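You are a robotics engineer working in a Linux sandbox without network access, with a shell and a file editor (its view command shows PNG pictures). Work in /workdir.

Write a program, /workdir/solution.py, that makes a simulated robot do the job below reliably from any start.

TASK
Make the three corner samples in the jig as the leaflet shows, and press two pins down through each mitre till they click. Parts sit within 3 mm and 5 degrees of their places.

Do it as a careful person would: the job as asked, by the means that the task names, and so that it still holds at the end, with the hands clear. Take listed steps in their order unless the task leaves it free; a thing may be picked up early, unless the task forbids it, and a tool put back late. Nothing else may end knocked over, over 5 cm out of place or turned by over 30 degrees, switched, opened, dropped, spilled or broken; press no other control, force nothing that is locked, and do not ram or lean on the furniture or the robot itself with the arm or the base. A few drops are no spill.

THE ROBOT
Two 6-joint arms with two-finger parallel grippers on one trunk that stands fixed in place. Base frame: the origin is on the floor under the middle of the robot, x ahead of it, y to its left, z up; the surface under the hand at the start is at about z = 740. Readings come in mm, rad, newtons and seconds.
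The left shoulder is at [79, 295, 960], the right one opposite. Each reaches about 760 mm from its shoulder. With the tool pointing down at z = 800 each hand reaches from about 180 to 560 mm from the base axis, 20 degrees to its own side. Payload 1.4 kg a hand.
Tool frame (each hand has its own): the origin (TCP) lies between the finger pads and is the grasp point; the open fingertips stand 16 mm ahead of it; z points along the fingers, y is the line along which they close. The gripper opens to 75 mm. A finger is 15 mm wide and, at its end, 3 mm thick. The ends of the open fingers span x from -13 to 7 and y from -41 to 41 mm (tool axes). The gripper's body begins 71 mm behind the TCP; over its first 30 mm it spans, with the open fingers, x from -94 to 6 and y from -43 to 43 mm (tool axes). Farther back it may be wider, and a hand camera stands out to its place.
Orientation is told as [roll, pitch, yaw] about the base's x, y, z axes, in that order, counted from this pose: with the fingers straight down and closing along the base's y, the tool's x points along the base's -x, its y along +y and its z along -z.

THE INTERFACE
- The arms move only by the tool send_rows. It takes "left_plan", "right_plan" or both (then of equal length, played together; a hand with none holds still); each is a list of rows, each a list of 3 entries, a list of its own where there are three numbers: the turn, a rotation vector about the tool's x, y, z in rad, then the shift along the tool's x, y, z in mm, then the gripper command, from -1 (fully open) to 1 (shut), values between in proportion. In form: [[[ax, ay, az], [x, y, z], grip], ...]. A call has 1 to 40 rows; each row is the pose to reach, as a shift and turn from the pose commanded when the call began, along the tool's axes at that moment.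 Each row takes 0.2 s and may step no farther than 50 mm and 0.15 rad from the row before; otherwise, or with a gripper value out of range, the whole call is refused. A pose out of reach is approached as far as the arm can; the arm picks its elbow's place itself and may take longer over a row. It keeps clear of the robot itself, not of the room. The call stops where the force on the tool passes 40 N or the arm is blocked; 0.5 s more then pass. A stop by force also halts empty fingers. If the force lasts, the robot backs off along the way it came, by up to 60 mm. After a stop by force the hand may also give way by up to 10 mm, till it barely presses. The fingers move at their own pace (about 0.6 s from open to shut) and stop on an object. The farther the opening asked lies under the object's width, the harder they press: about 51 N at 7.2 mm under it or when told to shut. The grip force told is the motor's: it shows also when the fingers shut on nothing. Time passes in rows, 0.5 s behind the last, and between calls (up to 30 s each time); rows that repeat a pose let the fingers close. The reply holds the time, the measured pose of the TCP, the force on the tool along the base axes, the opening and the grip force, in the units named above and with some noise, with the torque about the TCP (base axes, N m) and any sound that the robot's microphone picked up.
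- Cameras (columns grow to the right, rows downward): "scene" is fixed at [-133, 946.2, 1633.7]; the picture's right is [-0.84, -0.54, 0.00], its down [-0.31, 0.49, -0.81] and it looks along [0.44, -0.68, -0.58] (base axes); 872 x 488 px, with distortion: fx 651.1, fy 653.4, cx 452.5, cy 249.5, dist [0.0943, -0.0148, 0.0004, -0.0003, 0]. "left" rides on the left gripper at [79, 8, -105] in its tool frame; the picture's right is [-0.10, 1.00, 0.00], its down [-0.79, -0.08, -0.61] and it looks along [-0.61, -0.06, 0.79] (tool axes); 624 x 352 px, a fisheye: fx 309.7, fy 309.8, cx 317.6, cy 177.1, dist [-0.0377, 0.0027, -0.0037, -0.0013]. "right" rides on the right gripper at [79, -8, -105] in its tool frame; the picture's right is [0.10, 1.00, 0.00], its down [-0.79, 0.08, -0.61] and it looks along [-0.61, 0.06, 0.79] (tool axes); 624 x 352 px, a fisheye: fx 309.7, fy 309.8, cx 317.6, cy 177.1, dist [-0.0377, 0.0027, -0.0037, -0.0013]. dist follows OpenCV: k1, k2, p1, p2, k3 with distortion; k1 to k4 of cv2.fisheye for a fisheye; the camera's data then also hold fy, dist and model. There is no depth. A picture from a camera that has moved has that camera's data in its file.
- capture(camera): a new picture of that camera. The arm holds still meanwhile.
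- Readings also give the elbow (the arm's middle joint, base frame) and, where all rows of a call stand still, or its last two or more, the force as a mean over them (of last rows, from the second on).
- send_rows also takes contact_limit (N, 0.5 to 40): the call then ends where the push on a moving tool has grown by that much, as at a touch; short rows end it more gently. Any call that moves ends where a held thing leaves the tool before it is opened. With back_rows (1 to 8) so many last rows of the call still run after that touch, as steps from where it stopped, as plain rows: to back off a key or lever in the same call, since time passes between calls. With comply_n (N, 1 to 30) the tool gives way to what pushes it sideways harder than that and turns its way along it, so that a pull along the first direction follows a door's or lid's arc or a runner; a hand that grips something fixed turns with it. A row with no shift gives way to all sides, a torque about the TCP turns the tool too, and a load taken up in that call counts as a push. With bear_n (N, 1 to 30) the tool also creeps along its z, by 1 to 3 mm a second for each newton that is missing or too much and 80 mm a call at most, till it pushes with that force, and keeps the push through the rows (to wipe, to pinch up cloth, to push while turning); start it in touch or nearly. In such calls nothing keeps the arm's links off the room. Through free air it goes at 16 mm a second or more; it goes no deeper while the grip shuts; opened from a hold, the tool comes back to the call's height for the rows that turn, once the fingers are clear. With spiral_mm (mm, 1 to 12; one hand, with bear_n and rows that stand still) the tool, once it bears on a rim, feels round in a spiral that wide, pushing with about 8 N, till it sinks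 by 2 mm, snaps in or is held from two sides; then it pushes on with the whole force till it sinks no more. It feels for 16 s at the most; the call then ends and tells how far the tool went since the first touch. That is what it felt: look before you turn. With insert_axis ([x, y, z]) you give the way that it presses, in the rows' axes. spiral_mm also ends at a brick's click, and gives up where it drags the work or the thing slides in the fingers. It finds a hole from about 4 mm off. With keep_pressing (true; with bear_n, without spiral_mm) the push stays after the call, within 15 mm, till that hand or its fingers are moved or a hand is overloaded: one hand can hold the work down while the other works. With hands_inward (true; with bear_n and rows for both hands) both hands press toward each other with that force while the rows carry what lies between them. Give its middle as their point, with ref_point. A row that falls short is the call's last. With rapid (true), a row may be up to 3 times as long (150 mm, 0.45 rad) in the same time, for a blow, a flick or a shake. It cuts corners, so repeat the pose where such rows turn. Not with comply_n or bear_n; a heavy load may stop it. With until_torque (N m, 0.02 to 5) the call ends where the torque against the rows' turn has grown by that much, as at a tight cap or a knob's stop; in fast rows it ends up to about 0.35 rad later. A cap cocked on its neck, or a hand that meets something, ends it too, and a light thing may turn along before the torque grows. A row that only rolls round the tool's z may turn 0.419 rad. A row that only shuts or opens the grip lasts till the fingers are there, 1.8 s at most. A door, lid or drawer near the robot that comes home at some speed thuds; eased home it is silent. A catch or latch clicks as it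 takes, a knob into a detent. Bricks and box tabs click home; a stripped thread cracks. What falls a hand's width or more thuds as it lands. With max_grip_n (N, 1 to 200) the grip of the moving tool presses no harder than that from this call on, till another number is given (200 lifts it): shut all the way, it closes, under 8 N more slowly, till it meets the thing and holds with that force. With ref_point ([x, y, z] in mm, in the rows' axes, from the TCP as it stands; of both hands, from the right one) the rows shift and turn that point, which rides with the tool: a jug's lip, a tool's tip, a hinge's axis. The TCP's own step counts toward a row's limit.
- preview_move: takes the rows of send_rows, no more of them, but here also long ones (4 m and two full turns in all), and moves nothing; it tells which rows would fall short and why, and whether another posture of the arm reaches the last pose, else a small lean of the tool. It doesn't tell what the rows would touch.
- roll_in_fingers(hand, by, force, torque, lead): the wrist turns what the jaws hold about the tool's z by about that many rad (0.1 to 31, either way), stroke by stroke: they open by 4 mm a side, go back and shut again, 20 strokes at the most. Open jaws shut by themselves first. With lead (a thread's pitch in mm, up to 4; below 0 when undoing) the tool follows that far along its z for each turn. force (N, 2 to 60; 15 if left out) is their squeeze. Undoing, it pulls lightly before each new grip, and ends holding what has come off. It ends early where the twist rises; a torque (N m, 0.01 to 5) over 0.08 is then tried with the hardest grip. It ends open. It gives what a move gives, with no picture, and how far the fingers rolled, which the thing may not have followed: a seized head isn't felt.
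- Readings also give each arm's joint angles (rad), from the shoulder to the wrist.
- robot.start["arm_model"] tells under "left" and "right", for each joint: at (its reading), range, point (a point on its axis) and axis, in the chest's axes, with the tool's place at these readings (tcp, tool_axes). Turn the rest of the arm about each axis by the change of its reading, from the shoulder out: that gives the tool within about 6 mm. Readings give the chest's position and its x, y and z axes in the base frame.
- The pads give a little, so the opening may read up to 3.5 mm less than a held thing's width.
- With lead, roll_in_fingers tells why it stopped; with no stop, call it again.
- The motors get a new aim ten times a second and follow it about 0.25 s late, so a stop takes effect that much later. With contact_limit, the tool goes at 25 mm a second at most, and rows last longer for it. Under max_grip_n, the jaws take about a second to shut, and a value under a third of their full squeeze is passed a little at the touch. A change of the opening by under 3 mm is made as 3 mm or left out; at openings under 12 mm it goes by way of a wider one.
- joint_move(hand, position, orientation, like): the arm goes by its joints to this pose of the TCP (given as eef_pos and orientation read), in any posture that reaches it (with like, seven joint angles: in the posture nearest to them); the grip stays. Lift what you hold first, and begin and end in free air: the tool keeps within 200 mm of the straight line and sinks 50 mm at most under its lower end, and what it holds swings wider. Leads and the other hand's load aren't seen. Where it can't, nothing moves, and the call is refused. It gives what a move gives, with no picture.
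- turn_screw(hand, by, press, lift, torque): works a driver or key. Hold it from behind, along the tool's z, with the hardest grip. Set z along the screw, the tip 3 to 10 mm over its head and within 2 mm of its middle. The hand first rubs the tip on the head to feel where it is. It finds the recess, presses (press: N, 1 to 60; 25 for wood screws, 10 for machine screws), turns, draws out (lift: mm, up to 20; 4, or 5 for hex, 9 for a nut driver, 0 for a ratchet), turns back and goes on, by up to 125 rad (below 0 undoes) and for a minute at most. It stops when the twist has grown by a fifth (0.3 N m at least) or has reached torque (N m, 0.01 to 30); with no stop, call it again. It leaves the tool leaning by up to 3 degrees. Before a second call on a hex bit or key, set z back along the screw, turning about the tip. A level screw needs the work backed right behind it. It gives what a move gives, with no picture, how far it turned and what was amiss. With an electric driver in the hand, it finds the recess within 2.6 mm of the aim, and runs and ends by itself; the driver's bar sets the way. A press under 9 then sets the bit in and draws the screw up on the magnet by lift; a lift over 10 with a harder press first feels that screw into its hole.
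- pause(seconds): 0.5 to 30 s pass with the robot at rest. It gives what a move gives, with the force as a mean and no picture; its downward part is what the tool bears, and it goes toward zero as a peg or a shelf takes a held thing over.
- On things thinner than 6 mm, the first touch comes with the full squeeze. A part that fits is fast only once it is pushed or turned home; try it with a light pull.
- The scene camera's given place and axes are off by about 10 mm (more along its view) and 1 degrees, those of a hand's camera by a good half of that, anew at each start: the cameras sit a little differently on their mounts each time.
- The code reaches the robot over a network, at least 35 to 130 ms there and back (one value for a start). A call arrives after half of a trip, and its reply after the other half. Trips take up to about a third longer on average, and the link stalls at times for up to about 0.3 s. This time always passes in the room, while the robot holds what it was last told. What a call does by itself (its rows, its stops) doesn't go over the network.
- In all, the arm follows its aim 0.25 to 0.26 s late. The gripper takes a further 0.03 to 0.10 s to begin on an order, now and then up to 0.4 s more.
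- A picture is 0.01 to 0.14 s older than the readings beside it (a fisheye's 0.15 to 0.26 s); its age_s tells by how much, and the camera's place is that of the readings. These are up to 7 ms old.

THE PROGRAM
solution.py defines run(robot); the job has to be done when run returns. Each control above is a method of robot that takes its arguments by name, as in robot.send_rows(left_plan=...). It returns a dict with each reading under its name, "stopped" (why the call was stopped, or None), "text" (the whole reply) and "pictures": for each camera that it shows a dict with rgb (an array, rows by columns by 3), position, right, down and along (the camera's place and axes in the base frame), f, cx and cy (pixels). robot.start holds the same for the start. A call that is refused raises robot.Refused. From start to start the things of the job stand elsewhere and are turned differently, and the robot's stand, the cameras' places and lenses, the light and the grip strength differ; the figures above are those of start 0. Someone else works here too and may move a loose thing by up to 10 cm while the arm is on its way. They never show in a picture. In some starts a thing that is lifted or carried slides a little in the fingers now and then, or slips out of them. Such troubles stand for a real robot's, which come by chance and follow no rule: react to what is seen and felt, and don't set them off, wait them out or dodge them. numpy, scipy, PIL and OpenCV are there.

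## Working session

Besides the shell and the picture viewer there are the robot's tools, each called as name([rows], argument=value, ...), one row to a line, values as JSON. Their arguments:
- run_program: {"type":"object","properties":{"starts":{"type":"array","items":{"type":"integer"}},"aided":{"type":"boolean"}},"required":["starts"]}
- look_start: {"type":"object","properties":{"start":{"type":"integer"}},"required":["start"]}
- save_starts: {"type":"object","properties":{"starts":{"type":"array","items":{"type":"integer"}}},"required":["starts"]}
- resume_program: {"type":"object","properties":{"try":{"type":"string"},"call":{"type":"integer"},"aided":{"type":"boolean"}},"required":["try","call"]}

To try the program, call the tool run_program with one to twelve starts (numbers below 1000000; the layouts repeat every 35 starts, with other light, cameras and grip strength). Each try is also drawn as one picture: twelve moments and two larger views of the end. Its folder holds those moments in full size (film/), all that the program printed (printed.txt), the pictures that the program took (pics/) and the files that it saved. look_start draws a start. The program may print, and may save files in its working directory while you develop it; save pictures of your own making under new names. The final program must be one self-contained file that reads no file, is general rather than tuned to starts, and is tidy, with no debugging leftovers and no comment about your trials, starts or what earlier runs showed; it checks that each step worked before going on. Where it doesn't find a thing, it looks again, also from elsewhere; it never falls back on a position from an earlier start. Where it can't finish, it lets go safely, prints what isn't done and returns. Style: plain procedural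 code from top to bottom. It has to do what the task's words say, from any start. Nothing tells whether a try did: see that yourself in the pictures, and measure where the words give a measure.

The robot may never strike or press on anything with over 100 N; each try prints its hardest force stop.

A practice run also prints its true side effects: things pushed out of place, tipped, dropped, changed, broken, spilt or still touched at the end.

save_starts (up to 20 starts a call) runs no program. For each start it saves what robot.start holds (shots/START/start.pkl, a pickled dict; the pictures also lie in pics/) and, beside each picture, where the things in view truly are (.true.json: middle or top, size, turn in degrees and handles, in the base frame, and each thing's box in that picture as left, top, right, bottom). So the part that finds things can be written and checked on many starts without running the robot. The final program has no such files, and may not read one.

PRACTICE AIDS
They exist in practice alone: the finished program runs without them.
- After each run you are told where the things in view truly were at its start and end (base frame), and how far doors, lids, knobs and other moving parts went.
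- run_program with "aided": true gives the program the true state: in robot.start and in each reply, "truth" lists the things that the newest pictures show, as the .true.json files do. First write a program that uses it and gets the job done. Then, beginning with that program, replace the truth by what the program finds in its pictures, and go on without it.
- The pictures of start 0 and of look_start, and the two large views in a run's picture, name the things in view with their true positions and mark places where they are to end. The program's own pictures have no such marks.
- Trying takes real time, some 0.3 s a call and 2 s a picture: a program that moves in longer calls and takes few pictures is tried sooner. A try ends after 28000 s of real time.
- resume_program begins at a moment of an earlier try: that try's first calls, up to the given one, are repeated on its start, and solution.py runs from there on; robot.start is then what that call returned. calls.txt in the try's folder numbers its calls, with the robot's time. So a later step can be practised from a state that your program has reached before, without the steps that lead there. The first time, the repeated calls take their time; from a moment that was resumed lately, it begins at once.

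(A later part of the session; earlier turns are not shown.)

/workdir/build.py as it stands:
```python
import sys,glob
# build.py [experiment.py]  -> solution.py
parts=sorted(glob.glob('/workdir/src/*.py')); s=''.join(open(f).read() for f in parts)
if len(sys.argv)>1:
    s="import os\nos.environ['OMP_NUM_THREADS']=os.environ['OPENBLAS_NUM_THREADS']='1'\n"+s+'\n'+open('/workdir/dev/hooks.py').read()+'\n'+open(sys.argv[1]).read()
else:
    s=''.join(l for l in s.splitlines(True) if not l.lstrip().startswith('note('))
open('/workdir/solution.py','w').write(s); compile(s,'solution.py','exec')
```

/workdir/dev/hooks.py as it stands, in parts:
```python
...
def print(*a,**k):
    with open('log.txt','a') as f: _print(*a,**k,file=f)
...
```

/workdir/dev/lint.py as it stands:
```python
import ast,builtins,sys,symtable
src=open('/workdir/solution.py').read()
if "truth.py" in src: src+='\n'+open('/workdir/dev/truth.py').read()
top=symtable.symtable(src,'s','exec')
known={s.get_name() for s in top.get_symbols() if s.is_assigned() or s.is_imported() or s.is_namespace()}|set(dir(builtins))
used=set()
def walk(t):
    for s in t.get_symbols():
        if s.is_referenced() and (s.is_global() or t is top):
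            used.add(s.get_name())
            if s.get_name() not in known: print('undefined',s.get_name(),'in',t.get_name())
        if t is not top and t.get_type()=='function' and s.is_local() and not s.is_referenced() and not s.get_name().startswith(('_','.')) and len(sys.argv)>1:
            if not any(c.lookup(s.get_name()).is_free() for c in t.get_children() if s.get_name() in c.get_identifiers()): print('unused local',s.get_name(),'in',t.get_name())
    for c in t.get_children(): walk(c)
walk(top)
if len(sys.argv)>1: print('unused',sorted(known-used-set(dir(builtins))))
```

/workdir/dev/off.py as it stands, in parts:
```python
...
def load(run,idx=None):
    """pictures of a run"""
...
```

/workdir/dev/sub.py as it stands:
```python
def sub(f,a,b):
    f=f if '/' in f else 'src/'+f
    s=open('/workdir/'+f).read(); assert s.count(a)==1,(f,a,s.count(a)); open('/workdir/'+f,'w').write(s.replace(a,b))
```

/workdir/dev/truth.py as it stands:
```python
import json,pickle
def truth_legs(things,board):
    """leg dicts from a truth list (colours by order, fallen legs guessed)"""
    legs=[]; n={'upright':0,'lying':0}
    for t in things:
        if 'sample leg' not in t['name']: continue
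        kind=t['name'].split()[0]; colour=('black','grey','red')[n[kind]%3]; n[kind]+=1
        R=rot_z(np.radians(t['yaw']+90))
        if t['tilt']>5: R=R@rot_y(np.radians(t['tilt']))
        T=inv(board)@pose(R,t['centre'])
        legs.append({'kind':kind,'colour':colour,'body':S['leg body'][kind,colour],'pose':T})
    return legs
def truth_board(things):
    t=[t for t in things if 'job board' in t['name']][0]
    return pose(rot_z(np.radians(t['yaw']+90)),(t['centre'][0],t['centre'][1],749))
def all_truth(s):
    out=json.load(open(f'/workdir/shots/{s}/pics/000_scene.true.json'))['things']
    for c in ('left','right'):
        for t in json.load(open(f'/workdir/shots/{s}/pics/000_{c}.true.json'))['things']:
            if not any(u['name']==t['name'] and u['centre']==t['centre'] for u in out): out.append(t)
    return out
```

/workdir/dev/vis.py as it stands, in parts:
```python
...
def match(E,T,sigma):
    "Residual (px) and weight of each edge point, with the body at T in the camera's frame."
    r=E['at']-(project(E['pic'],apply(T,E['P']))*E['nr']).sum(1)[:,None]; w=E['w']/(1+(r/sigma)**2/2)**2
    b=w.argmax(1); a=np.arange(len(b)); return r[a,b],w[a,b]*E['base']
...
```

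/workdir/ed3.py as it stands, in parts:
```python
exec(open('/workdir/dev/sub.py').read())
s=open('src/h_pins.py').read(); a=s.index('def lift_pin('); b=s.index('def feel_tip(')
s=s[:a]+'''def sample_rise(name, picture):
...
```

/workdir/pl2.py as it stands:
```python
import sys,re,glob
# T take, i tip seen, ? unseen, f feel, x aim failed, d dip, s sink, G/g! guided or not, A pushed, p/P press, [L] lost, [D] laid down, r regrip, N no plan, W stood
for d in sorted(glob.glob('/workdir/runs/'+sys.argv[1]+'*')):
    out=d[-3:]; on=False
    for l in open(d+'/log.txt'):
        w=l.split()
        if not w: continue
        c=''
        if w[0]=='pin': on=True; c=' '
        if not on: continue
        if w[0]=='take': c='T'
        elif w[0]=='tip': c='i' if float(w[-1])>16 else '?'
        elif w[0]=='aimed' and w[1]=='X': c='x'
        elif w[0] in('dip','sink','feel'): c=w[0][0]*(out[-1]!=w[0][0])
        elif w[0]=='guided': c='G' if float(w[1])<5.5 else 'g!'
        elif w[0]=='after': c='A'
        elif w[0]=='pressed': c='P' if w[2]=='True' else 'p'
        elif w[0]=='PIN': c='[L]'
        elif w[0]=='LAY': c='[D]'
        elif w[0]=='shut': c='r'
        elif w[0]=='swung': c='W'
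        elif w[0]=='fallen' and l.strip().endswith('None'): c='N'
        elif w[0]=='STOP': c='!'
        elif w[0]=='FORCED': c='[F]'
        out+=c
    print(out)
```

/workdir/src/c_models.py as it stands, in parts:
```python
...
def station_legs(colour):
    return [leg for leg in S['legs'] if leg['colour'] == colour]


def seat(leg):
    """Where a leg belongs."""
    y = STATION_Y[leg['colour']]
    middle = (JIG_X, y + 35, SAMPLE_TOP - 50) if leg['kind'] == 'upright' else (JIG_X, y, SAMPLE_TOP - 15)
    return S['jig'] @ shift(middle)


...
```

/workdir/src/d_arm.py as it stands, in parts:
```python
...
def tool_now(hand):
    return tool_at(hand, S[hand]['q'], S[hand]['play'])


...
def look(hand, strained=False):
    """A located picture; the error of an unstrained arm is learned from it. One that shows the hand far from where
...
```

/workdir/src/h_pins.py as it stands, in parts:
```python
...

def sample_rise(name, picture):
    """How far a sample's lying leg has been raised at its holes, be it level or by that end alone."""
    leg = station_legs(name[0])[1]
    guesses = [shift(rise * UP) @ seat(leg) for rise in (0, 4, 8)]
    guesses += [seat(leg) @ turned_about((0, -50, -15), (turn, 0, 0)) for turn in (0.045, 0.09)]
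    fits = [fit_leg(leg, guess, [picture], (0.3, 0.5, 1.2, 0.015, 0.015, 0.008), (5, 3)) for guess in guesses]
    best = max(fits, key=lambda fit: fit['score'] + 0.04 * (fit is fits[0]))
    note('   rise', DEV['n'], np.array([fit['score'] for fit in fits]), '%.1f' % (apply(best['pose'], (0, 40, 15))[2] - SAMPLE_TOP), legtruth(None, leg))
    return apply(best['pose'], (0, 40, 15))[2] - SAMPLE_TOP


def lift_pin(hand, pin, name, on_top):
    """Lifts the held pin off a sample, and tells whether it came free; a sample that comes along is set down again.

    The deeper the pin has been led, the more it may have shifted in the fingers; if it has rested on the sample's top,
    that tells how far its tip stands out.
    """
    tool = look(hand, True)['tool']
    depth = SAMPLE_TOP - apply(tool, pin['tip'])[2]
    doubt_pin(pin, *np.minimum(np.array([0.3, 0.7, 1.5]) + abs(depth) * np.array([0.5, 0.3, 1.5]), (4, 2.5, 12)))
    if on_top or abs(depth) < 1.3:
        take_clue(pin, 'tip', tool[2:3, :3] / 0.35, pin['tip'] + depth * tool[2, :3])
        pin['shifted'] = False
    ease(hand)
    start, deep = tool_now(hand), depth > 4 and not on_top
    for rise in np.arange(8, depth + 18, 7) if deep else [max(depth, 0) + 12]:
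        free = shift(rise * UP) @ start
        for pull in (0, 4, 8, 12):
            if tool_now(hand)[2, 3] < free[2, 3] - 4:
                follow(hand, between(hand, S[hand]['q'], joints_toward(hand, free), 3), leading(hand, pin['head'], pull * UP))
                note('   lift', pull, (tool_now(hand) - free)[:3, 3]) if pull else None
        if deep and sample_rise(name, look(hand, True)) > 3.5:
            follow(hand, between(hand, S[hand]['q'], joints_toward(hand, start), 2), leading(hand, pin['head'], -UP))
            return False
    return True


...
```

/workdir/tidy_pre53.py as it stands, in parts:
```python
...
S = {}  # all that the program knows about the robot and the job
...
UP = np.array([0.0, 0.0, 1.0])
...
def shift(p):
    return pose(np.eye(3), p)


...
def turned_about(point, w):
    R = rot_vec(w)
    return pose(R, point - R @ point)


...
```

```bash
cd /workdir && for d in runs/055_*; do echo "== $d"; grep -n -A9 FORCED $d/log.txt | cut -c1-190 | grep -E "FORCED|rise|lift|ready|LOST|LAY"; done
```

```text
== runs/055_start529
295:   FORCED
296-   rise 247 [0.05 0.5  0.51 0.46 0.42] 5.8 | true [-25   2   5] y1 t1 JIG [-23   2   0] 0
== runs/055_start536
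375:   FORCED
376-   rise 305 [0.04 0.36 0.37 0.07 0.07] 6.2 | true [-1  1  7] y0 t1 
== runs/055_start537
346:   FORCED
347-   rise 287 [0.06 0.41 0.41 0.06 0.06] 7.5 | true [-37  -1   8] y-1 t0 JIG [-39  -1   0] 0
== runs/055_start539
401:   FORCED
402-   rise 339 [0.09 0.4  0.4  0.35 0.15] 4.9 | true [-41  -1   5] y0 t1 JIG [-42  -1   0] 0
== runs/055_start541
323:   FORCED
324-   rise 275 [0.06 0.09 0.37 0.05 0.02] 11.0 | true [-14   1  11] y0 t1 JIG [-14   1   0] 0
== runs/055_start543
338:   FORCED
339-   lift 4 [ 3.12 -0.77 12.77]
340-   rise 280 [0.01 0.03 0.01 0.02 0.01] 0.6 | true [-31   2  21] y1 t2 JIG [-32   2   0] 0
341-   rise 281 [0.02 0.03 0.01 0.02 0.01] 0.5 | true [-31   1  21] y1 t2 JIG [-32   2   0] 0
342-   rise 282 [0.02 0.03 0.02 0.02 0.01] 0.3 | true [-31   1  21] y1 t2 JIG [-32   2   0] 0
343-   rise 283 [0.07 0.03 0.02 0.03 0.02] -0.4 | true [-35   2  26] y1 t1 JIG [-32   2   0] 0
== runs/055_start556
395:   FORCED
396-   rise 327 [0.05 0.05 0.36 0.05 0.04] 8.6 | true [-28   0   8] y1 t0 JIG [-27   0   0] 0
== runs/055_start561
316:   FORCED
317-   rise 289 [0.04 0.35 0.36 0.04 0.08] 6.9 | true [ 0 -1  7] y0 t1 
== runs/055_start563
291:   FORCED
292-   rise 251 [0.09 0.35 0.4  0.07 0.05] 7.0 | true [-36  -1   8] y1 t2 JIG [-35  -1   0] 0
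== runs/055_start572
328:   FORCED
329-   rise 265 [0.08 0.41 0.41 0.08 0.07] 6.5 | true [-32  -3   6] y-2 t1 JIG [-36  -3   0] 0
== runs/055_start574
345:   FORCED
346-   rise 295 [0.12 0.45 0.45 0.36 0.32] 6.1 | true [-45   2   6] y0 t1 JIG [-43   2   0] 0
== runs/055_start576
284:   FORCED
285-   rise 245 [0.04 0.38 0.44 0.04 0.12] 9.2 | true [-30  -1   9] y0 t1 JIG [-30  -1   0] 0
```

```bash
cd /workdir && python pl2.py 055 | cut -c1-220
```

```text
529 TidsGAdP TidsGAdP TidsGAdP TidsGAdP TidsGAdP TidsG[F]AdP
536 TidsGAdP TididididididididsGAdP TidsGAdP TidsGAdP TidididsGAdP TixidsG[F]AdP
537 TidsGAdP TidididsGAdP TidsGAdP TidsGAdP TidsGAdP TidsG[F]AdP
539 TidsGAdpdpdpdpdpdP TidsGAdP TididsGAdpdpdP TidsGAdP TTidsGAdP TidsG[F]AdpdpdP
541 TidsGAdP TidsGAdpdpdpdpdP TidsGAdP TidsGAdP TididsGAdP TidsG[F]AdP
543 TidsGAdpdpdP TidsGAdP TidsGAdP TidsGAdP TidsGAdP TididsG[F]?????[D][L]rN
556 TidsGAdP TidsGAdP TidsGAdP TidsGAdP TidsGAdP TidsG[F]AdP
561 TidsGAdP TidsGAdP TidsifidsGAdP TidsGAdP TidsGAdP TidsG[F]AdP
563 TidididsGAdP TidsGAdP TidsGAdP TidsGAdP TidsGAdP TidsG[F]AdP
572 TidsGAdP TididsGAdP TidsGAdP TidsGAdP TidsGAdP TidsG[F]AdP
574 TidsGAdP TididsGAdP TidsGAdP TidsGAdP TidsGAdP TidsG[F]AdP
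576 TidsGAdP TidsGAdP TidsGAdP TidsGAdP TidsGAdP TidsG[F]AdP
```

```bash
cd /workdir && sed -n 325,360p runs/055_start543/log.txt | cut -c1-200; cat t157.py; grep -n "def fit_leg" -A22 src/f_find.py
```

```text
    tip 266 [ 1.53 -0.17] 43
   ready True False [-0.22  0.   11.64] [12.01 -0.   33.46] lean 0.00 room 7.5 |
    hole 267 [0.01 0.46] 0.15 [ 0.24 -0.08]
    hole 268 [-0.09 -0.41] 0.10 [ 0.19 -0.3 ]
   aimed 1 268 [-0.23  0.28] | 
   held [-0.3   0.11  0.  ] |
   dip 269 [ 0.01 -0.2  -3.08] [-0.1  0.1  0.5] | 
   dip 270 [-0.56 -0.05 -5.88] [-0.2  1.2  0.5] | 
   sink 0 [ 0.34  0.16 16.34] [ 1.5 -1.2  1.4] | 
   sink 1 [ 0.4   0.15 16.34] [ 1.6 -0.4  1.4] | 
   sink 2 [ 0.54 -0.02 16.32] [-1.8  1.5  3.3] | 
   sink 3 [-1.32  0.24 11.52] [ 1.95 -0.45  3.04] | 
   guided 1.9 [-1.   -0.07 11.73] | 
   FORCED
   lift 4 [ 3.12 -0.77 12.77]
   rise 280 [0.01 0.03 0.01 0.02 0.01] 0.6 | true [-31   2  21] y1 t2 JIG [-32   2   0] 0
   rise 281 [0.02 0.03 0.01 0.02 0.01] 0.5 | true [-31   1  21] y1 t2 JIG [-32   2   0] 0
   rise 282 [0.02 0.03 0.02 0.02 0.01] 0.3 | true [-31   1  21] y1 t2 JIG [-32   2   0] 0
   rise 283 [0.07 0.03 0.02 0.03 0.02] -0.4 | true [-35   2  26] y1 t1 JIG [-32   2   0] 0
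    head 284 -0.75 1.52
    tip 284 [-0.03 -8.34] 2
    head 285 -1.0 2.08
    tip 285 [ 1.14 -7.37] 3
    head 286 -0.25 1.28
    tip 286 [ 0.37 -8.23] 2
    head 287 -0.25 1.70
    tip 287 [-13.75   3.  ] 1
    head 288 0.25 1.10
    tip 288 [ 0.55 -6.36] 3
  LAY DOWN [ 0.67  0.   11.16] [12.01 -0.   33.45]
  PIN LOST [-11.1   58.05  50.17] 
  seek 45 291 0.49 [-74.32  70.72   0.86] [-1.   -0.08  0.01] | true [ 30. -80. 101.] t0 d [-116.8  149.8 -100. ] along 103.8 est t91
   refit 293 0.28 [-74.23  70.75   1.16] [-1.   -0.06 -0.03] 24.5 0.12 0.12 | true [ 30. -80. 101.] t0 d [-116.7  149.9 -100.2] along 109.9 est t88
  seek 70 295 0.56 [-38.36 -19.88   1.2 ] [-0.07  1.    0.03] | unseen
   refit 297 0.60 [-37.89 -14.01   0.52] [-0.19  0.98  0.03] 1.0 0.24 0.11 | unseen
  seek 100 299 0.60 [-42.41   9.99   1.83] [ 0.19 -0.98 -0.05] | unseen
exec(open('/workdir/dev/off.py').read())
import re
def legtruth(*a): return ''
res=[]
for run in sorted(glob.glob('runs/053*'))[int(sys.argv[1])::2]:
    L=open(run+'/log.txt').read().split('\n'); name=None; todo=[]
    for l in L:
        m=re.match(r"pin \('(\w+)', (\d)",l)
        if m: name=(m[1],int(m[2]))
        m=re.match(r'\s+after (\d+)',l)
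        if m: todo+=[(name,int(m[1])-k) for k in (2,7,11)]
    out=[]
    for name,n in todo:
        p=load(run[5:],[n])[0]
        for l,(k,c,T) in zip(S['legs'],p['d']['legs']): l['pose']=T
        if not 8<apply(p['tool'],HEAD_IN_HAND)[2]-SAMPLE_TOP+4<45 or apply(p['tool'],HEAD_IN_HAND)[0]<40: continue
        r=[sample_rise(name,dict(p,pose=X@p['pose'])) for X in (EYE,shift(7*UP),turned_about(apply(seat(station_legs(name[0])[1]),(0,-50,-15)),(0.075,0,0)))]
        res.append(r)
        if r[0]>2 or min(r[1:])<4.5: print(run[5:],name,n,np.round(r,1))
print(len(res),np.percentile(res,[0,5,50,95,100],axis=0))
```

```bash
cd /workdir && cat src/d_arm.py
```

```text
# ---------------------------------------------------------------- where the hands truly are

ERROR_SPREAD = np.r_[0.05, [0.03] * 5, 30, 30, 10, [0.015] * 2, 0.002, 0.002, 0.02, 0.02, [3] * 3, [0.01] * 3, [0.008] * 6,
                     0.001, 0.0005, 0.0003, 0.0005, 0.0005, 0.0005]
LOCAL_SPREAD = np.array([0.6, 0.6, 0.6, 0.002, 0.002, 0.002])
PICTURE_SPREAD = np.array([0.2, 0.2, 0.2, 0.0007, 0.0007, 0.0007])


def error_terms(hand, q, play):
    """How joint offsets, the stand, sag, the tool's seat, gearing and play each would displace the tool."""
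    T, points, _ = chain(hand, q)
    J, R, zero = jacobian(hand, q), T[:3, :3], np.zeros((3, 3))
    stand = np.block([[np.eye(3), np.cross(np.eye(3), T[:3, 3] - points[0]).T], [zero, np.eye(3)]])
    return np.hstack([J, stand[:, :5], (J * gravity_torques(hand, q))[:, 1:5], np.block([[R, zero], [zero, R]]),
                      J * (q - [0, 0.5, 1.5, 1, 1.57, 0]), J * play]) * ERROR_SPREAD


def error_links(arm, q, terms):
    """Covariance between the error at q and the errors seen so far."""
    near = np.exp(-0.5 * (norm(arm['seen q'] - q) / 0.4) ** 2)
    return terms @ arm['seen terms'].T + np.kron(near, np.diag(LOCAL_SPREAD ** 2))


def learn_error(hand, T, noise):
    """Takes in that the tool was seen at T with this covariance (base axes)."""
    arm = S[hand]
    arm['seen'].append((arm['q'], error_terms(hand, arm['q'], arm['play']), offset(S['board'] @ T, forward(hand, arm['q'])), noise))
    if len(arm['seen']) > 60:
        apart = norm(arm['seen q'][:, None] - arm['seen q']) + np.tril(np.full((60, 60), np.inf))
        del arm['seen'][apart[:-8].min(1).argmin()]
    arm['seen q'], arm['seen terms'] = np.array([s[0] for s in arm['seen']]), np.vstack([s[1] for s in arm['seen']])
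    K = np.vstack([error_links(arm, q, terms) for q, terms, _, _ in arm['seen']])
    for k, seen in enumerate(arm['seen']):
        K[6 * k:6 * k + 6, 6 * k:6 * k + 6] += seen[3] + np.diag(PICTURE_SPREAD ** 2)
    arm['seen inverse'] = np.linalg.inv(K)
    arm['seen weights'] = arm['seen inverse'] @ np.concatenate([s[2] for s in arm['seen']])
    arm['stand'] = shift(-(arm['seen weights'] @ arm['seen terms'] * ERROR_SPREAD)[6:9]) @ S['board']


def error_at(hand, q, play=0.0):
    arm = S[hand]
    return error_links(arm, q, error_terms(hand, q, play)) @ arm['seen weights'] if arm['seen'] else np.zeros(6)


def error_doubt(hand):
    """Covariance of the tool's present true pose (base axes)."""
    arm = S[hand]
    terms = error_terms(hand, arm['q'], arm['play'])
    doubt = terms @ terms.T + np.diag(LOCAL_SPREAD ** 2 + PICTURE_SPREAD ** 2)
    if arm['seen']:
        links = error_links(arm, arm['q'], terms)
        doubt -= links @ arm['seen inverse'] @ links.T
    return doubt


def tool_at(hand, q, play=0.0):
    return inv(S['board']) @ nudged(forward(hand, q), error_at(hand, q, play))


def tool_now(hand):
    return tool_at(hand, S[hand]['q'], S[hand]['play'])


def joints_toward(hand, T):
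    """The joint readings at which the tool truly is at T, be they in range or not."""
    goal = S['board'] @ T
    q = inverse(hand, goal)
    for _ in range(3 if q[2] < 0.9 else 2):
        q = inverse(hand, nudged(goal, -error_at(hand, q)))
    return q


def joints_for(hand, T):
    q = joints_toward(hand, T)
    return q if joint_margins(q).min() > 0.03 else None


def world_items():
    items = [(S['board body'], EYE), (S['jig body'], S['jig'])]
    return items + [(leg['body'], leg['pose']) for leg in S['legs'] if leg['pose'] is not None]


def carried_items(hand, T):
    arm = S[hand]
    return hand_items(T, arm['gap']) + ([(arm['holds']['body'], T @ arm['grasp'])] if arm['holds'] else [])


def seen_from(camera, items):
    view = inv(camera)
    return [(body, view @ T) for body, T in items]


def blueness(picture):
    """About 1 where the picture has the board's colour, about -1 elsewhere."""
    logs = np.log(picture['soft'] + 10)
    blue = logs[..., 2] - logs[..., 1]
    return np.clip((blue - np.percentile(blue[logs.mean(2) > 4], 93) + 0.14) / 0.06, -1, 1).astype(np.float32)


def align_roughly(picture, camera, own, span):
    """Turns the camera till the board's blue lies where the picture is blue."""
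    uv = grid(np.arange(6, 620, 7.0), np.arange(4, 350, 7.0))
    rays = pixel_rays(picture, uv)
    free = in_frame(picture, uv) & (cast(own, rays)[1] < 0)
    rays, seen = rays[free], sample(blueness(picture), uv[free])
    rows, columns = np.arange(-60, 410, 4.0), np.arange(-60, 690, 4.0)
    wide = pixel_rays(picture, grid(rows, columns)[:, ::-1])
    for reach, n in ((span, 11), (span / 4, 7)):
        due = cast(seen_from(camera, world_items()), wide)[2] == MATERIAL['blue']
        due = cv2.GaussianBlur(2 * due.reshape(len(rows), -1).astype(np.float32) - 1, (0, 0), 0.8)
        turns = grid(*[np.linspace(-reach, reach, n)] * 3)
        scores = [(sample(due, (project(picture, rays @ rot_vec(w).T) + 60) / 4) * seen).mean() - 0.3 * w @ w for w in turns]
        camera = camera @ pose(rot_vec(turns[np.argmax(scores)]))
    return camera


def listen(reply):
    S['clicked'] |= 'snap' in reply['text']
    return reply


def capture(camera):
    return prepared(listen(S['robot'].capture(camera=camera))['pictures'][camera])


def locate(hand, picture, strained=False):
    """Finds the camera's true pose from the board and the jig."""
    arm = S[hand]
    mount, expected = arm['mount'], tool_now(hand)
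    picture['own'] = own = seen_from(mount, carried_items(hand, EYE))
    axes = np.kron(np.eye(2), (S['board'] @ expected)[:3, :3])
    doubt = axes.T @ error_doubt(hand) @ axes + np.diag([2, 2, 2, 0.004, 0.004, 0.004]) ** 2 * strained
    blur = np.sqrt(np.trace(doubt[:3, :3]) / 200 ** 2 + np.trace(doubt[3:, 3:])) * picture['f']
    world = world_items()

    def views(T):
        return [(picture, seen_from(T @ mount, world) + own, (0, 1))]

    best = None
    for span in (0, 0.11) if blur < 10 else (0.11, 0.2):
        if span:
            start = align_roughly(picture, expected @ mount, own, span) @ inv(mount)
            fit = refine(start, views, firmness(15, 15, 15, 0.05, 0.05, 0.05), (20, 10, 6, 3))
        else:
            fit = refine(expected, views, np.linalg.inv(9 * doubt), (10, 5, 3) if blur > 2.5 else (5, 3))
        if best is None or fit['score'] > best['score'] + 0.05:
            best = fit
        if best['score'] > 0.42 or best['due'] < 25:
            break
    picture['located'] = best['score'] > 0.36 and best['due'] > 25
    picture['noise'] = axes @ np.linalg.inv(best['gained'] / 8 + firmness(50, 50, 50, 0.2, 0.2, 0.2)) @ axes.T
    picture['fit'], picture['hand'] = best, hand
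    picture['tool'] = best['pose'] if picture['located'] else expected
    picture['pose'] = picture['tool'] @ mount
    return picture


def look(hand, strained=False):
    """A located picture; the error of an unstrained arm is learned from it. One that shows the hand far from where
    it should be may have caught the arm still swinging, and counts only if the next one bears it out."""
    before = None
    for _ in range(4):
        picture = locate(hand, capture(hand), strained)
        if strained or not picture['located']:
            break
        miss = offset(S['board'] @ picture['tool'], S['board'] @ tool_now(hand))
        borne_out = before is not None and norm(offset(picture['tool'], before) / np.repeat([1.5, 0.006], 3)) < 1
        if borne_out or miss @ np.linalg.solve(error_doubt(hand) + picture['noise'], miss) < 50:
            learn_error(hand, picture['tool'], picture['noise'])
            break
        note('  SURPRISE', DEV['n'], mm(miss), 'elbow %.2f' % S[hand]['q'][2])
        before = picture['tool']
        take_readings(S['robot'].pause(seconds=0.5))
    return picture


def find_mount(hand, picture):
    """How the camera truly sits on its gripper, from the fingers' outlines in its picture."""
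    def views(mount):
        return [(picture, seen_from(mount, hand_items(EYE, S[hand]['gap'])), (0, 1))]

    told, fits = inv(forward(hand, S[hand]['q'])) @ picture['told'], []
    for step in sorted(grid([0, -6, 6], [0, -5, 5], [0, -6, 6]).tolist(), key=np.linalg.norm):
        fits.append(refine(shift(step) @ told, views, firmness(3.5, 3.5, 6.5, 0.006, 0.006, 0.006), (30, 16, 8, 4, 3)))
        if fits[-1]['score'] > 0.44:
            break
    return max(fits, key=lambda fit: fit['score'])['pose']


def find_board(pictures):
    """The board's pose in the base frame, roughly, from where the hands' cameras see its blue and its wood."""
    spots, seen = [], []
    for hand, picture in pictures.items():
        uv = grid(np.arange(6, 620, 9.0), np.arange(4, 350, 9.0))
        rays = pixel_rays(picture, uv)
        down = rays @ picture['told'][:3, :3].T
        use = in_frame(picture, uv) & (down[:, 2] < -0.35)
        use &= cast(seen_from(S[hand]['mount'], hand_items(EYE, S[hand]['gap'])), rays)[1] < 0
        eye = picture['told'][:3, 3]
        spots.append((eye + down[use] * (755 - eye[2]) / down[use, 2:])[:, :2])
        logs = np.log(sample(picture['soft'], uv[use]) + 10)
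        seen.append(np.c_[sample(blueness(picture), uv[use]), np.clip((logs[:, 0] - logs[:, 2] - 0.3) / 0.15, 0, 1)])
    spots, seen = np.vstack(spots), np.vstack(seen)
    cells = grid(np.arange(-500, 501, 5.0), np.arange(-700, 701, 5.0), [3.0])
    wood = np.any([((cells > low) & (cells < high)).all(1) for body in (S['board body'], S['jig body'])
                   for low, high in zip(body['low'], body['high'])], 0)
    blue = (np.abs(cells[:, :2]) < [165, 430]).all(1) & ~wood
    behind_jig = (np.abs(cells[:, :2] - [160, 0]) < [60, 230]).all(1)
    due = np.c_[np.where(blue, 1, -1), np.where(wood, 3, -3 * blue)] * ~behind_jig[:, None]
    due = cv2.GaussianBlur(due.reshape(201, 281, 2).astype(np.float32), (0, 0), 1.5)
    best = np.array([480.0, 0.0, 0.0])
    for reach, counts in (((220, 360, 0.3), (23, 31, 7)), ((24, 30, 0.06), (7, 7, 7))):
        tries = best + grid(*[np.linspace(-r, r, n) for r, n in zip(reach, counts)])
        scores = [(sample(due, (((spots - (x, y)) @ rot_z(yaw)[:2, :2] + (500, 700)) / 5)[:, ::-1]) * seen).sum()
                  for x, y, yaw in tries]
        best = tries[np.argmax(scores)]
    return pose(rot_z(best[2]), (best[0], best[1], 749))


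# ---------------------------------------------------------------- moving the arms

STIFFNESS = np.array([80.0, 80.0, 80.0, 11.0, 11.0, 11.0])  # N m per rad
PLAY = np.array([33, 7, 1, 5, 13, 5]) * 1e-4  # a motor turns this far to either side before its link follows
LEAST_SLIP = np.array([0.002, 0.005, 0.005, 0.005, 0.004, 0.004])
SLIP_SPREAD = np.array([0.0014, 0.003, 0.004, 0.0035, 0.0022, 0.0023])


def friction_lead(hand, ways, q=None):
    """How far each joint's aim has to lead for the joint to slide one way (1 or -1), or to rest at ease (0)."""
    load = abs(gravity_torques(hand, S[hand]['q'] if q is None else q)[1])
    return np.array([0, -2, -2, 0, 0, 0]) * 1e-3 + ways * np.array([8, 5.5 + 1.1 * load, 8, 10.3, 11, 7.2]) * 1e-3


def take_readings(reply):
    S['reply'] = listen(reply)
    for hand in HANDS:
        arm = S[hand]
        T = pose(Rotation.from_euler('xyz', reply[hand + '_orientation']).as_matrix() @ DOWN, reply[hand + '_eef_pos'])
        q = np.delete(reply[hand + '_joint angles'], 2)
        scale = np.array([1 / 0.08] * 3 + [1 / 0.0004] * 3)  # the pose is told more finely than the joints are
        A = np.vstack([jacobian(hand, q) * scale[:, None], np.eye(6) / 0.0005])
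        q = q + np.linalg.lstsq(A, np.r_[offset(T, forward(hand, q)) * scale, np.zeros(6)], rcond=None)[0]
        arm['q'] = np.clip(arm.get('q', q), q - PLAY, q + PLAY)
        arm['play'] = (q - arm['q']) / PLAY
        if arm.get('gap', 75) > 1:
            arm['shut at'] = arm['q']
        arm['gap'] = reply[hand + '_finger_gap']
        arm['force'] = np.array(reply.get(hand + '_mean force') or reply[hand + '_ft_force'])
        arm.setdefault('aim', arm['q'])


def rows_for(hand, aims):
    back, grip = inv(forward(hand, S[hand]['aim'])), 1 - S[hand]['opening'] / 37.5
    steps = [untwist(back @ forward(hand, q)) for q in aims]
    return [[step[3:].tolist(), step[:3].tolist(), grip] for step in steps]


def send(hand, aims, **options):
    """Sends joint aims, one a row where they lie near enough together. Tells whether all of them ran."""
    aims = np.clip(aims, JOINT_LOW - [0, 0, 0.1, 0, 0, 0], JOINT_HIGH)
    aims = [q for a, b in zip([S[hand]['aim'], *aims], aims) for q in between(hand, a, b, 45, 0.14)]
    for k in range(0, len(aims), 40):
        part = aims[k:k + 40]
        reply = S['robot'].send_rows(**{hand + '_plan': rows_for(hand, part)}, **options)
        S[hand]['aim'] = part[-1]
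        take_readings(reply)
        if reply['stopped'] or 'short' in reply['text'] or 'out of reach' in reply['text']:
            note('  STOP', hand, reply['stopped'], extra(), tool_now(hand)[:3, 3])
            S[hand].update(aim=S[hand]['q'], stopped=True)
            return False
    return True


def between(hand, a, b, step, turn=0.11):
    """Evenly spaced joint angles after a, up to b. A nearly straight elbow goes slowly, or it would set the arm swinging."""
    probes = [forward(hand, q) for q in np.linspace(a, b, 5)]
    moves = np.array([offset(y, x) for x, y in zip(probes, probes[1:])])
    bend = abs(min(a[2], 0.9) - min(b[2], 0.9))
    n = int(np.ceil(max(4 * norm(moves[:, :3]).max() / step, 4 * norm(moves[:, 3:]).max() / turn, bend / 0.04, 1e-6)))
    return list(np.linspace(a, b, n + 1)[1:])


def follow(hand, path, extra=0.0):
    """Runs through joint angles, with each joint's aim leading by its friction's lag, and comes to rest."""
    arm = S[hand]
    lead, last, aims = friction_lead(hand, 0), arm['q'], []
    for q in path:
        moving = np.abs(q - last) > 0.0015
        lead = np.where(moving, friction_lead(hand, np.sign(q - last), q), lead)
        last = np.where(moving, q, last)
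        aims.append(last + lead + extra)
    return send(hand, aims + aims[-1:])


def jump(hand, q):
    """Goes to joint angles by the robot's own joint move."""
    T = forward(hand, q)
    try:
        reply = S['robot'].joint_move(hand=hand, position=T[:3, 3].tolist(), like=np.insert(q, 2, 0).tolist(),
                                      orientation=Rotation.from_matrix(T[:3, :3] @ DOWN).as_euler('xyz').tolist())
    except S['robot'].Refused:
        note('  REFUSED', sys.exc_info()[1])
        send(hand, [q])
        return
    take_readings(reply)
    note('  STOP jump', hand, reply['stopped']) if reply['stopped'] else None
    S[hand].update(aim=S[hand]['q'] if reply['stopped'] else q, stopped=bool(reply['stopped']))


def ease(hand):
    """Takes the strain off all joints."""
    send(hand, [S[hand]['q'] + friction_lead(hand, 0)])


def rest(hand):
    """Eases an arm in free air. Rows only add to the last aim, so their errors add up; a joint move sets the aim anew."""
    jump(hand, S[hand]['q'] + friction_lead(hand, 0))


def set_gap(hand, opening, **options):
    S[hand]['opening'] = opening
    return send(hand, [S[hand]['aim']] * 4, **options)


def line(hand, goal, step=10.0):
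    """Joint angles along the straight way from the tool's present pose to the goal; None if part is out of reach."""
    start = tool_now(hand)
    way = offset(goal, start)
    n = int(np.ceil(max(norm(way[:3]) / step, norm(way[3:]) / 0.06, 1e-6)))
    path = [joints_for(hand, nudged(start, way * k / n)) for k in range(1, n + 1)]
    return None if any(q is None for q in path) else path


def board_jacobian(hand, point):
    return np.kron(np.eye(2), S['board'][:3, :3].T) @ jacobian(hand, S[hand]['q'], point)


def settle(hand, goal, point, within, tries, slope=UP):
    """Brings a point of the tool to where it is with the tool at goal, within (across the slope, in height, in turn).

    The joints stick and slip, so each try moves only those that promise most and leaves the others at ease.
    """
    arm, urge, metric = S[hand], np.zeros(6), np.eye(6)
    metric[:2, 2] = -slope[:2]
    metric /= np.repeat(within, (2, 1, 3))[:, None]
    choices = grid(*[(False, True)] * 6)[1:]
    for _ in range(tries):
        miss = metric @ offset(goal @ shift(point), tool_now(hand) @ shift(point))
        if max(norm(miss[:2]), abs(miss[2]), norm(miss[3:])) < 1:
            break
        J = metric @ board_jacobian(hand, point)
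        steps = np.linalg.solve((J.T @ J) * choices[:, None] * choices[..., None] + np.eye(6), ((J.T @ miss) * choices)[..., None])[..., 0]
        steps = np.sign(steps) * np.maximum(np.abs(steps), LEAST_SLIP) * choices
        step = steps[np.argmin(norm(miss - steps @ J.T) ** 2 + choices @ (norm(J.T) * SLIP_SPREAD) ** 2)]
        before = arm['q']
        urge = np.where(urge * step > 0, urge, 0)
        send(hand, [before + step + friction_lead(hand, np.sign(step)) + urge])
        urge = np.where((arm['q'] - before) * step < 0.35 * step ** 2, urge + np.sign(step) * 0.6 * LEAST_SLIP, 0)


def begin(robot):
    S.clear()
    S.update(robot=robot, jig=EYE, leaflet=shift((215, 0, 0)), pins=list(PIN_PLACES), seeking=True, pinned=[],
             failed=[], clicked=False)
    build_models()
    S['legs'] = [{'kind': kind, 'colour': colour, 'body': S['leg body'][kind, colour], 'pose': None, 'seated': False,
                  'last seen': None} for kind in LEG_AXES for colour in LEG_COLOURS]
    S['holes'] = {(colour, k): np.array([JIG_X, STATION_Y[colour] + y, SAMPLE_TOP])
                  for k, y in enumerate(HOLES_Y) for colour in LEG_COLOURS}
    for hand in HANDS:
        S[hand] = {'seen': [], 'holds': None, 'opening': 75.0, 'stopped': False}
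    take_readings(robot.start)
    pictures = {hand: prepared(robot.start['pictures'][hand]) for hand in HANDS}
    for hand, picture in pictures.items():
        S[hand]['mount'], S[hand]['lens'] = find_mount(hand, picture), picture
        S[hand]['open view'] = open_view(hand)
    S['board'] = find_board(pictures)
    for hand, picture in pictures.items():
        if locate(hand, picture)['located']:
            learn_error(hand, picture['tool'], picture['noise'])
```

```bash
cd /workdir && cat > ed4.py <<'EOF'
exec(open('/workdir/dev/sub.py').read())
sub('h_pins.py','''def sample_rise(name, picture):
    """How far a sample's lying leg has been raised at its holes, be it level or by that end alone."""
    leg = station_legs(name[0])[1]
    guesses = [shift(rise * UP) @ seat(leg) for rise in (0, 4, 8)]
    guesses += [seat(leg) @ turned_about((0, -50, -15), (turn, 0, 0)) for turn in (0.045, 0.09)]
''','''def sample_rise(name, picture, most):
    """How far, up to about so much, a sample's lying leg has been raised at its holes, be it level or by that end alone."""
    leg, rises = station_legs(name[0])[1], np.arange(0, max(most, 6) + 3, 4)
    guesses = [shift(rise * UP) @ seat(leg) for rise in rises]
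    guesses += [seat(leg) @ turned_about((0, -50, -15), (rise / 90, 0, 0)) for rise in rises[1:]]
''')
sub('h_pins.py','for pull in (0, 4, 8, 12):','for pull in (0, 1.5, 3, 5, 8, 12):')
sub('h_pins.py','sample_rise(name, look(hand, True)) > 3.5:','sample_rise(name, look(hand, True), (tool_now(hand) - start)[2, 3]) > 3.5:')
EOF
python ed4.py && cat > t158.py <<'EOF'
exec(open('/workdir/dev/off.py').read())
import re
def legtruth(*a): return ''
for n in (280,281,282,283):
    p=load('055_start543',[n])[0]
    for l,(k,c,T) in zip(S['legs'],p['d']['legs']): l['pose']=T
    print(n,p['located'],sample_rise(('black',1),p,21))
res=[]
for run in sorted(glob.glob('runs/055*'))[::2]:
    L=open(run+'/log.txt').read().split('\n'); name=None; todo=[]
    for l in L:
        m=re.match(r"pin \('(\w+)', (\d)",l)
        if m: name=(m[1],int(m[2]))
        m=re.match(r'\s+aimed \d+ (\d+)',l)
        if m: todo+=[(name,int(m[1]))]
    for name,n in todo[::2]:
        p=load(run[5:],[n])[0]
        for l,(k,c,T) in zip(S['legs'],p['d']['legs']): l['pose']=T
        r=sample_rise(name,p,28); res.append(r)
        if r>2: print(run,name,n,r)
print(len(res),np.percentile(res,[0,5,50,95,100]))
EOF
cat dev/off.py | head -30; timeout 560 python t158.py 2>&1 | tail -20
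```

```text
import os
os.environ['OMP_NUM_THREADS']=os.environ['OPENBLAS_NUM_THREADS']='1'
import glob,sys,time,pickle,json
exec(compile(''.join(open(f).read() for f in sorted(glob.glob('/workdir/src/*.py'))),'src','exec')); exec(open('/workdir/dev/truth.py').read())
np.set_printoptions(precision=2,suppress=True,linewidth=200); cv2.setNumThreads(1)
class Fake:
    def __init__(s,n): s.start=pickle.load(open(f'/workdir/shots/{n}/start.pkl','rb'))
def load(run,idx=None):
    """pictures of a run"""
    if 'board body' not in S: build_models()
    S.update(jig=EYE,pins=list(PIN_PLACES),leaflet=shift((215,0,0)),failed=[]); pics=[]
    for f in sorted(glob.glob(f'/workdir/runs/{run}/c[0-9]*.pkl')):
        if idx is not None and int(f[-7:-4]) not in idx: continue
        d=pickle.load(open(f,'rb')); p=prepared(d['pic']); p['own']=seen_from(d['mount'],hand_items(EYE,d['gap'])); p['tag']=d['tag']; p['n']=int(f[-7:-4]); p['d']=d
        if d['holds']: p['own']+=seen_from(d['mount'],[(S['leg body'][d['holds']],d['grasp'])])
        pics.append(p); S['board']=d['board']
    S['legs']=[{'kind':k,'colour':c,'body':S['leg body'][k,c],'pose':None} for k in LEG_AXES for c in LEG_COLOURS]
    return pics
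def layout_truth(s):
    th=all_truth(s%35); return truth_legs(th,truth_board(th)),[t for t in th if 'sample leg' in t['name']]
def draw(p,items,scale=1,colour=(0,255,0)):
    im=cv2.resize((255*(p['rgb'][:,:,::-1]/255.)**0.75).astype(np.uint8),None,fx=scale,fy=scale,interpolation=cv2.INTER_CUBIC)
    its=seen_from(p['pose'],items)
    for b,T in its:
        P=apply(T,b['points']); ok=cast(its+p['own'],unit(P))[0]>norm(P)-0.7
        for u,v in (project(p,P[ok])+0.5)*scale-0.5: cv2.circle(im,(int(round(u)),int(round(v))),0,colour,-1)
    return im
def run_truth(run):
    th=pickle.load(open(f'/workdir/runs/{run}/truth.pkl','rb')); return truth_legs(th,truth_board(th)),[t for t in th if 'sample leg' in t['name']]
DEV=dict(n=0); note=lambda *a,**k: None
280 True 22.39104626404938
281 True 22.47106912017128
282 True 22.49384668128414
283 True -0.3823200276044787
42 [-0.69 -0.23  0.11  0.67  1.39]
```

```bash
cd /workdir && mkdir -p src_bak56 && cp src/* src_bak56/ && python build.py && python dev/lint.py; grep -n "DEV\|note(\|legtruth\|pin_truth" solution.py | head; cp solution.py tidy_056.py; wc solution.py; ls runs | sed 's/.*start//' | sort -n | uniq | awk '$1>2500' | tr '\n' ' '; df -h /workdir | tail -1
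```

```text
  2700  18991 138943 solution.py
/dev/vda        252G   20G   62G  24% /
```

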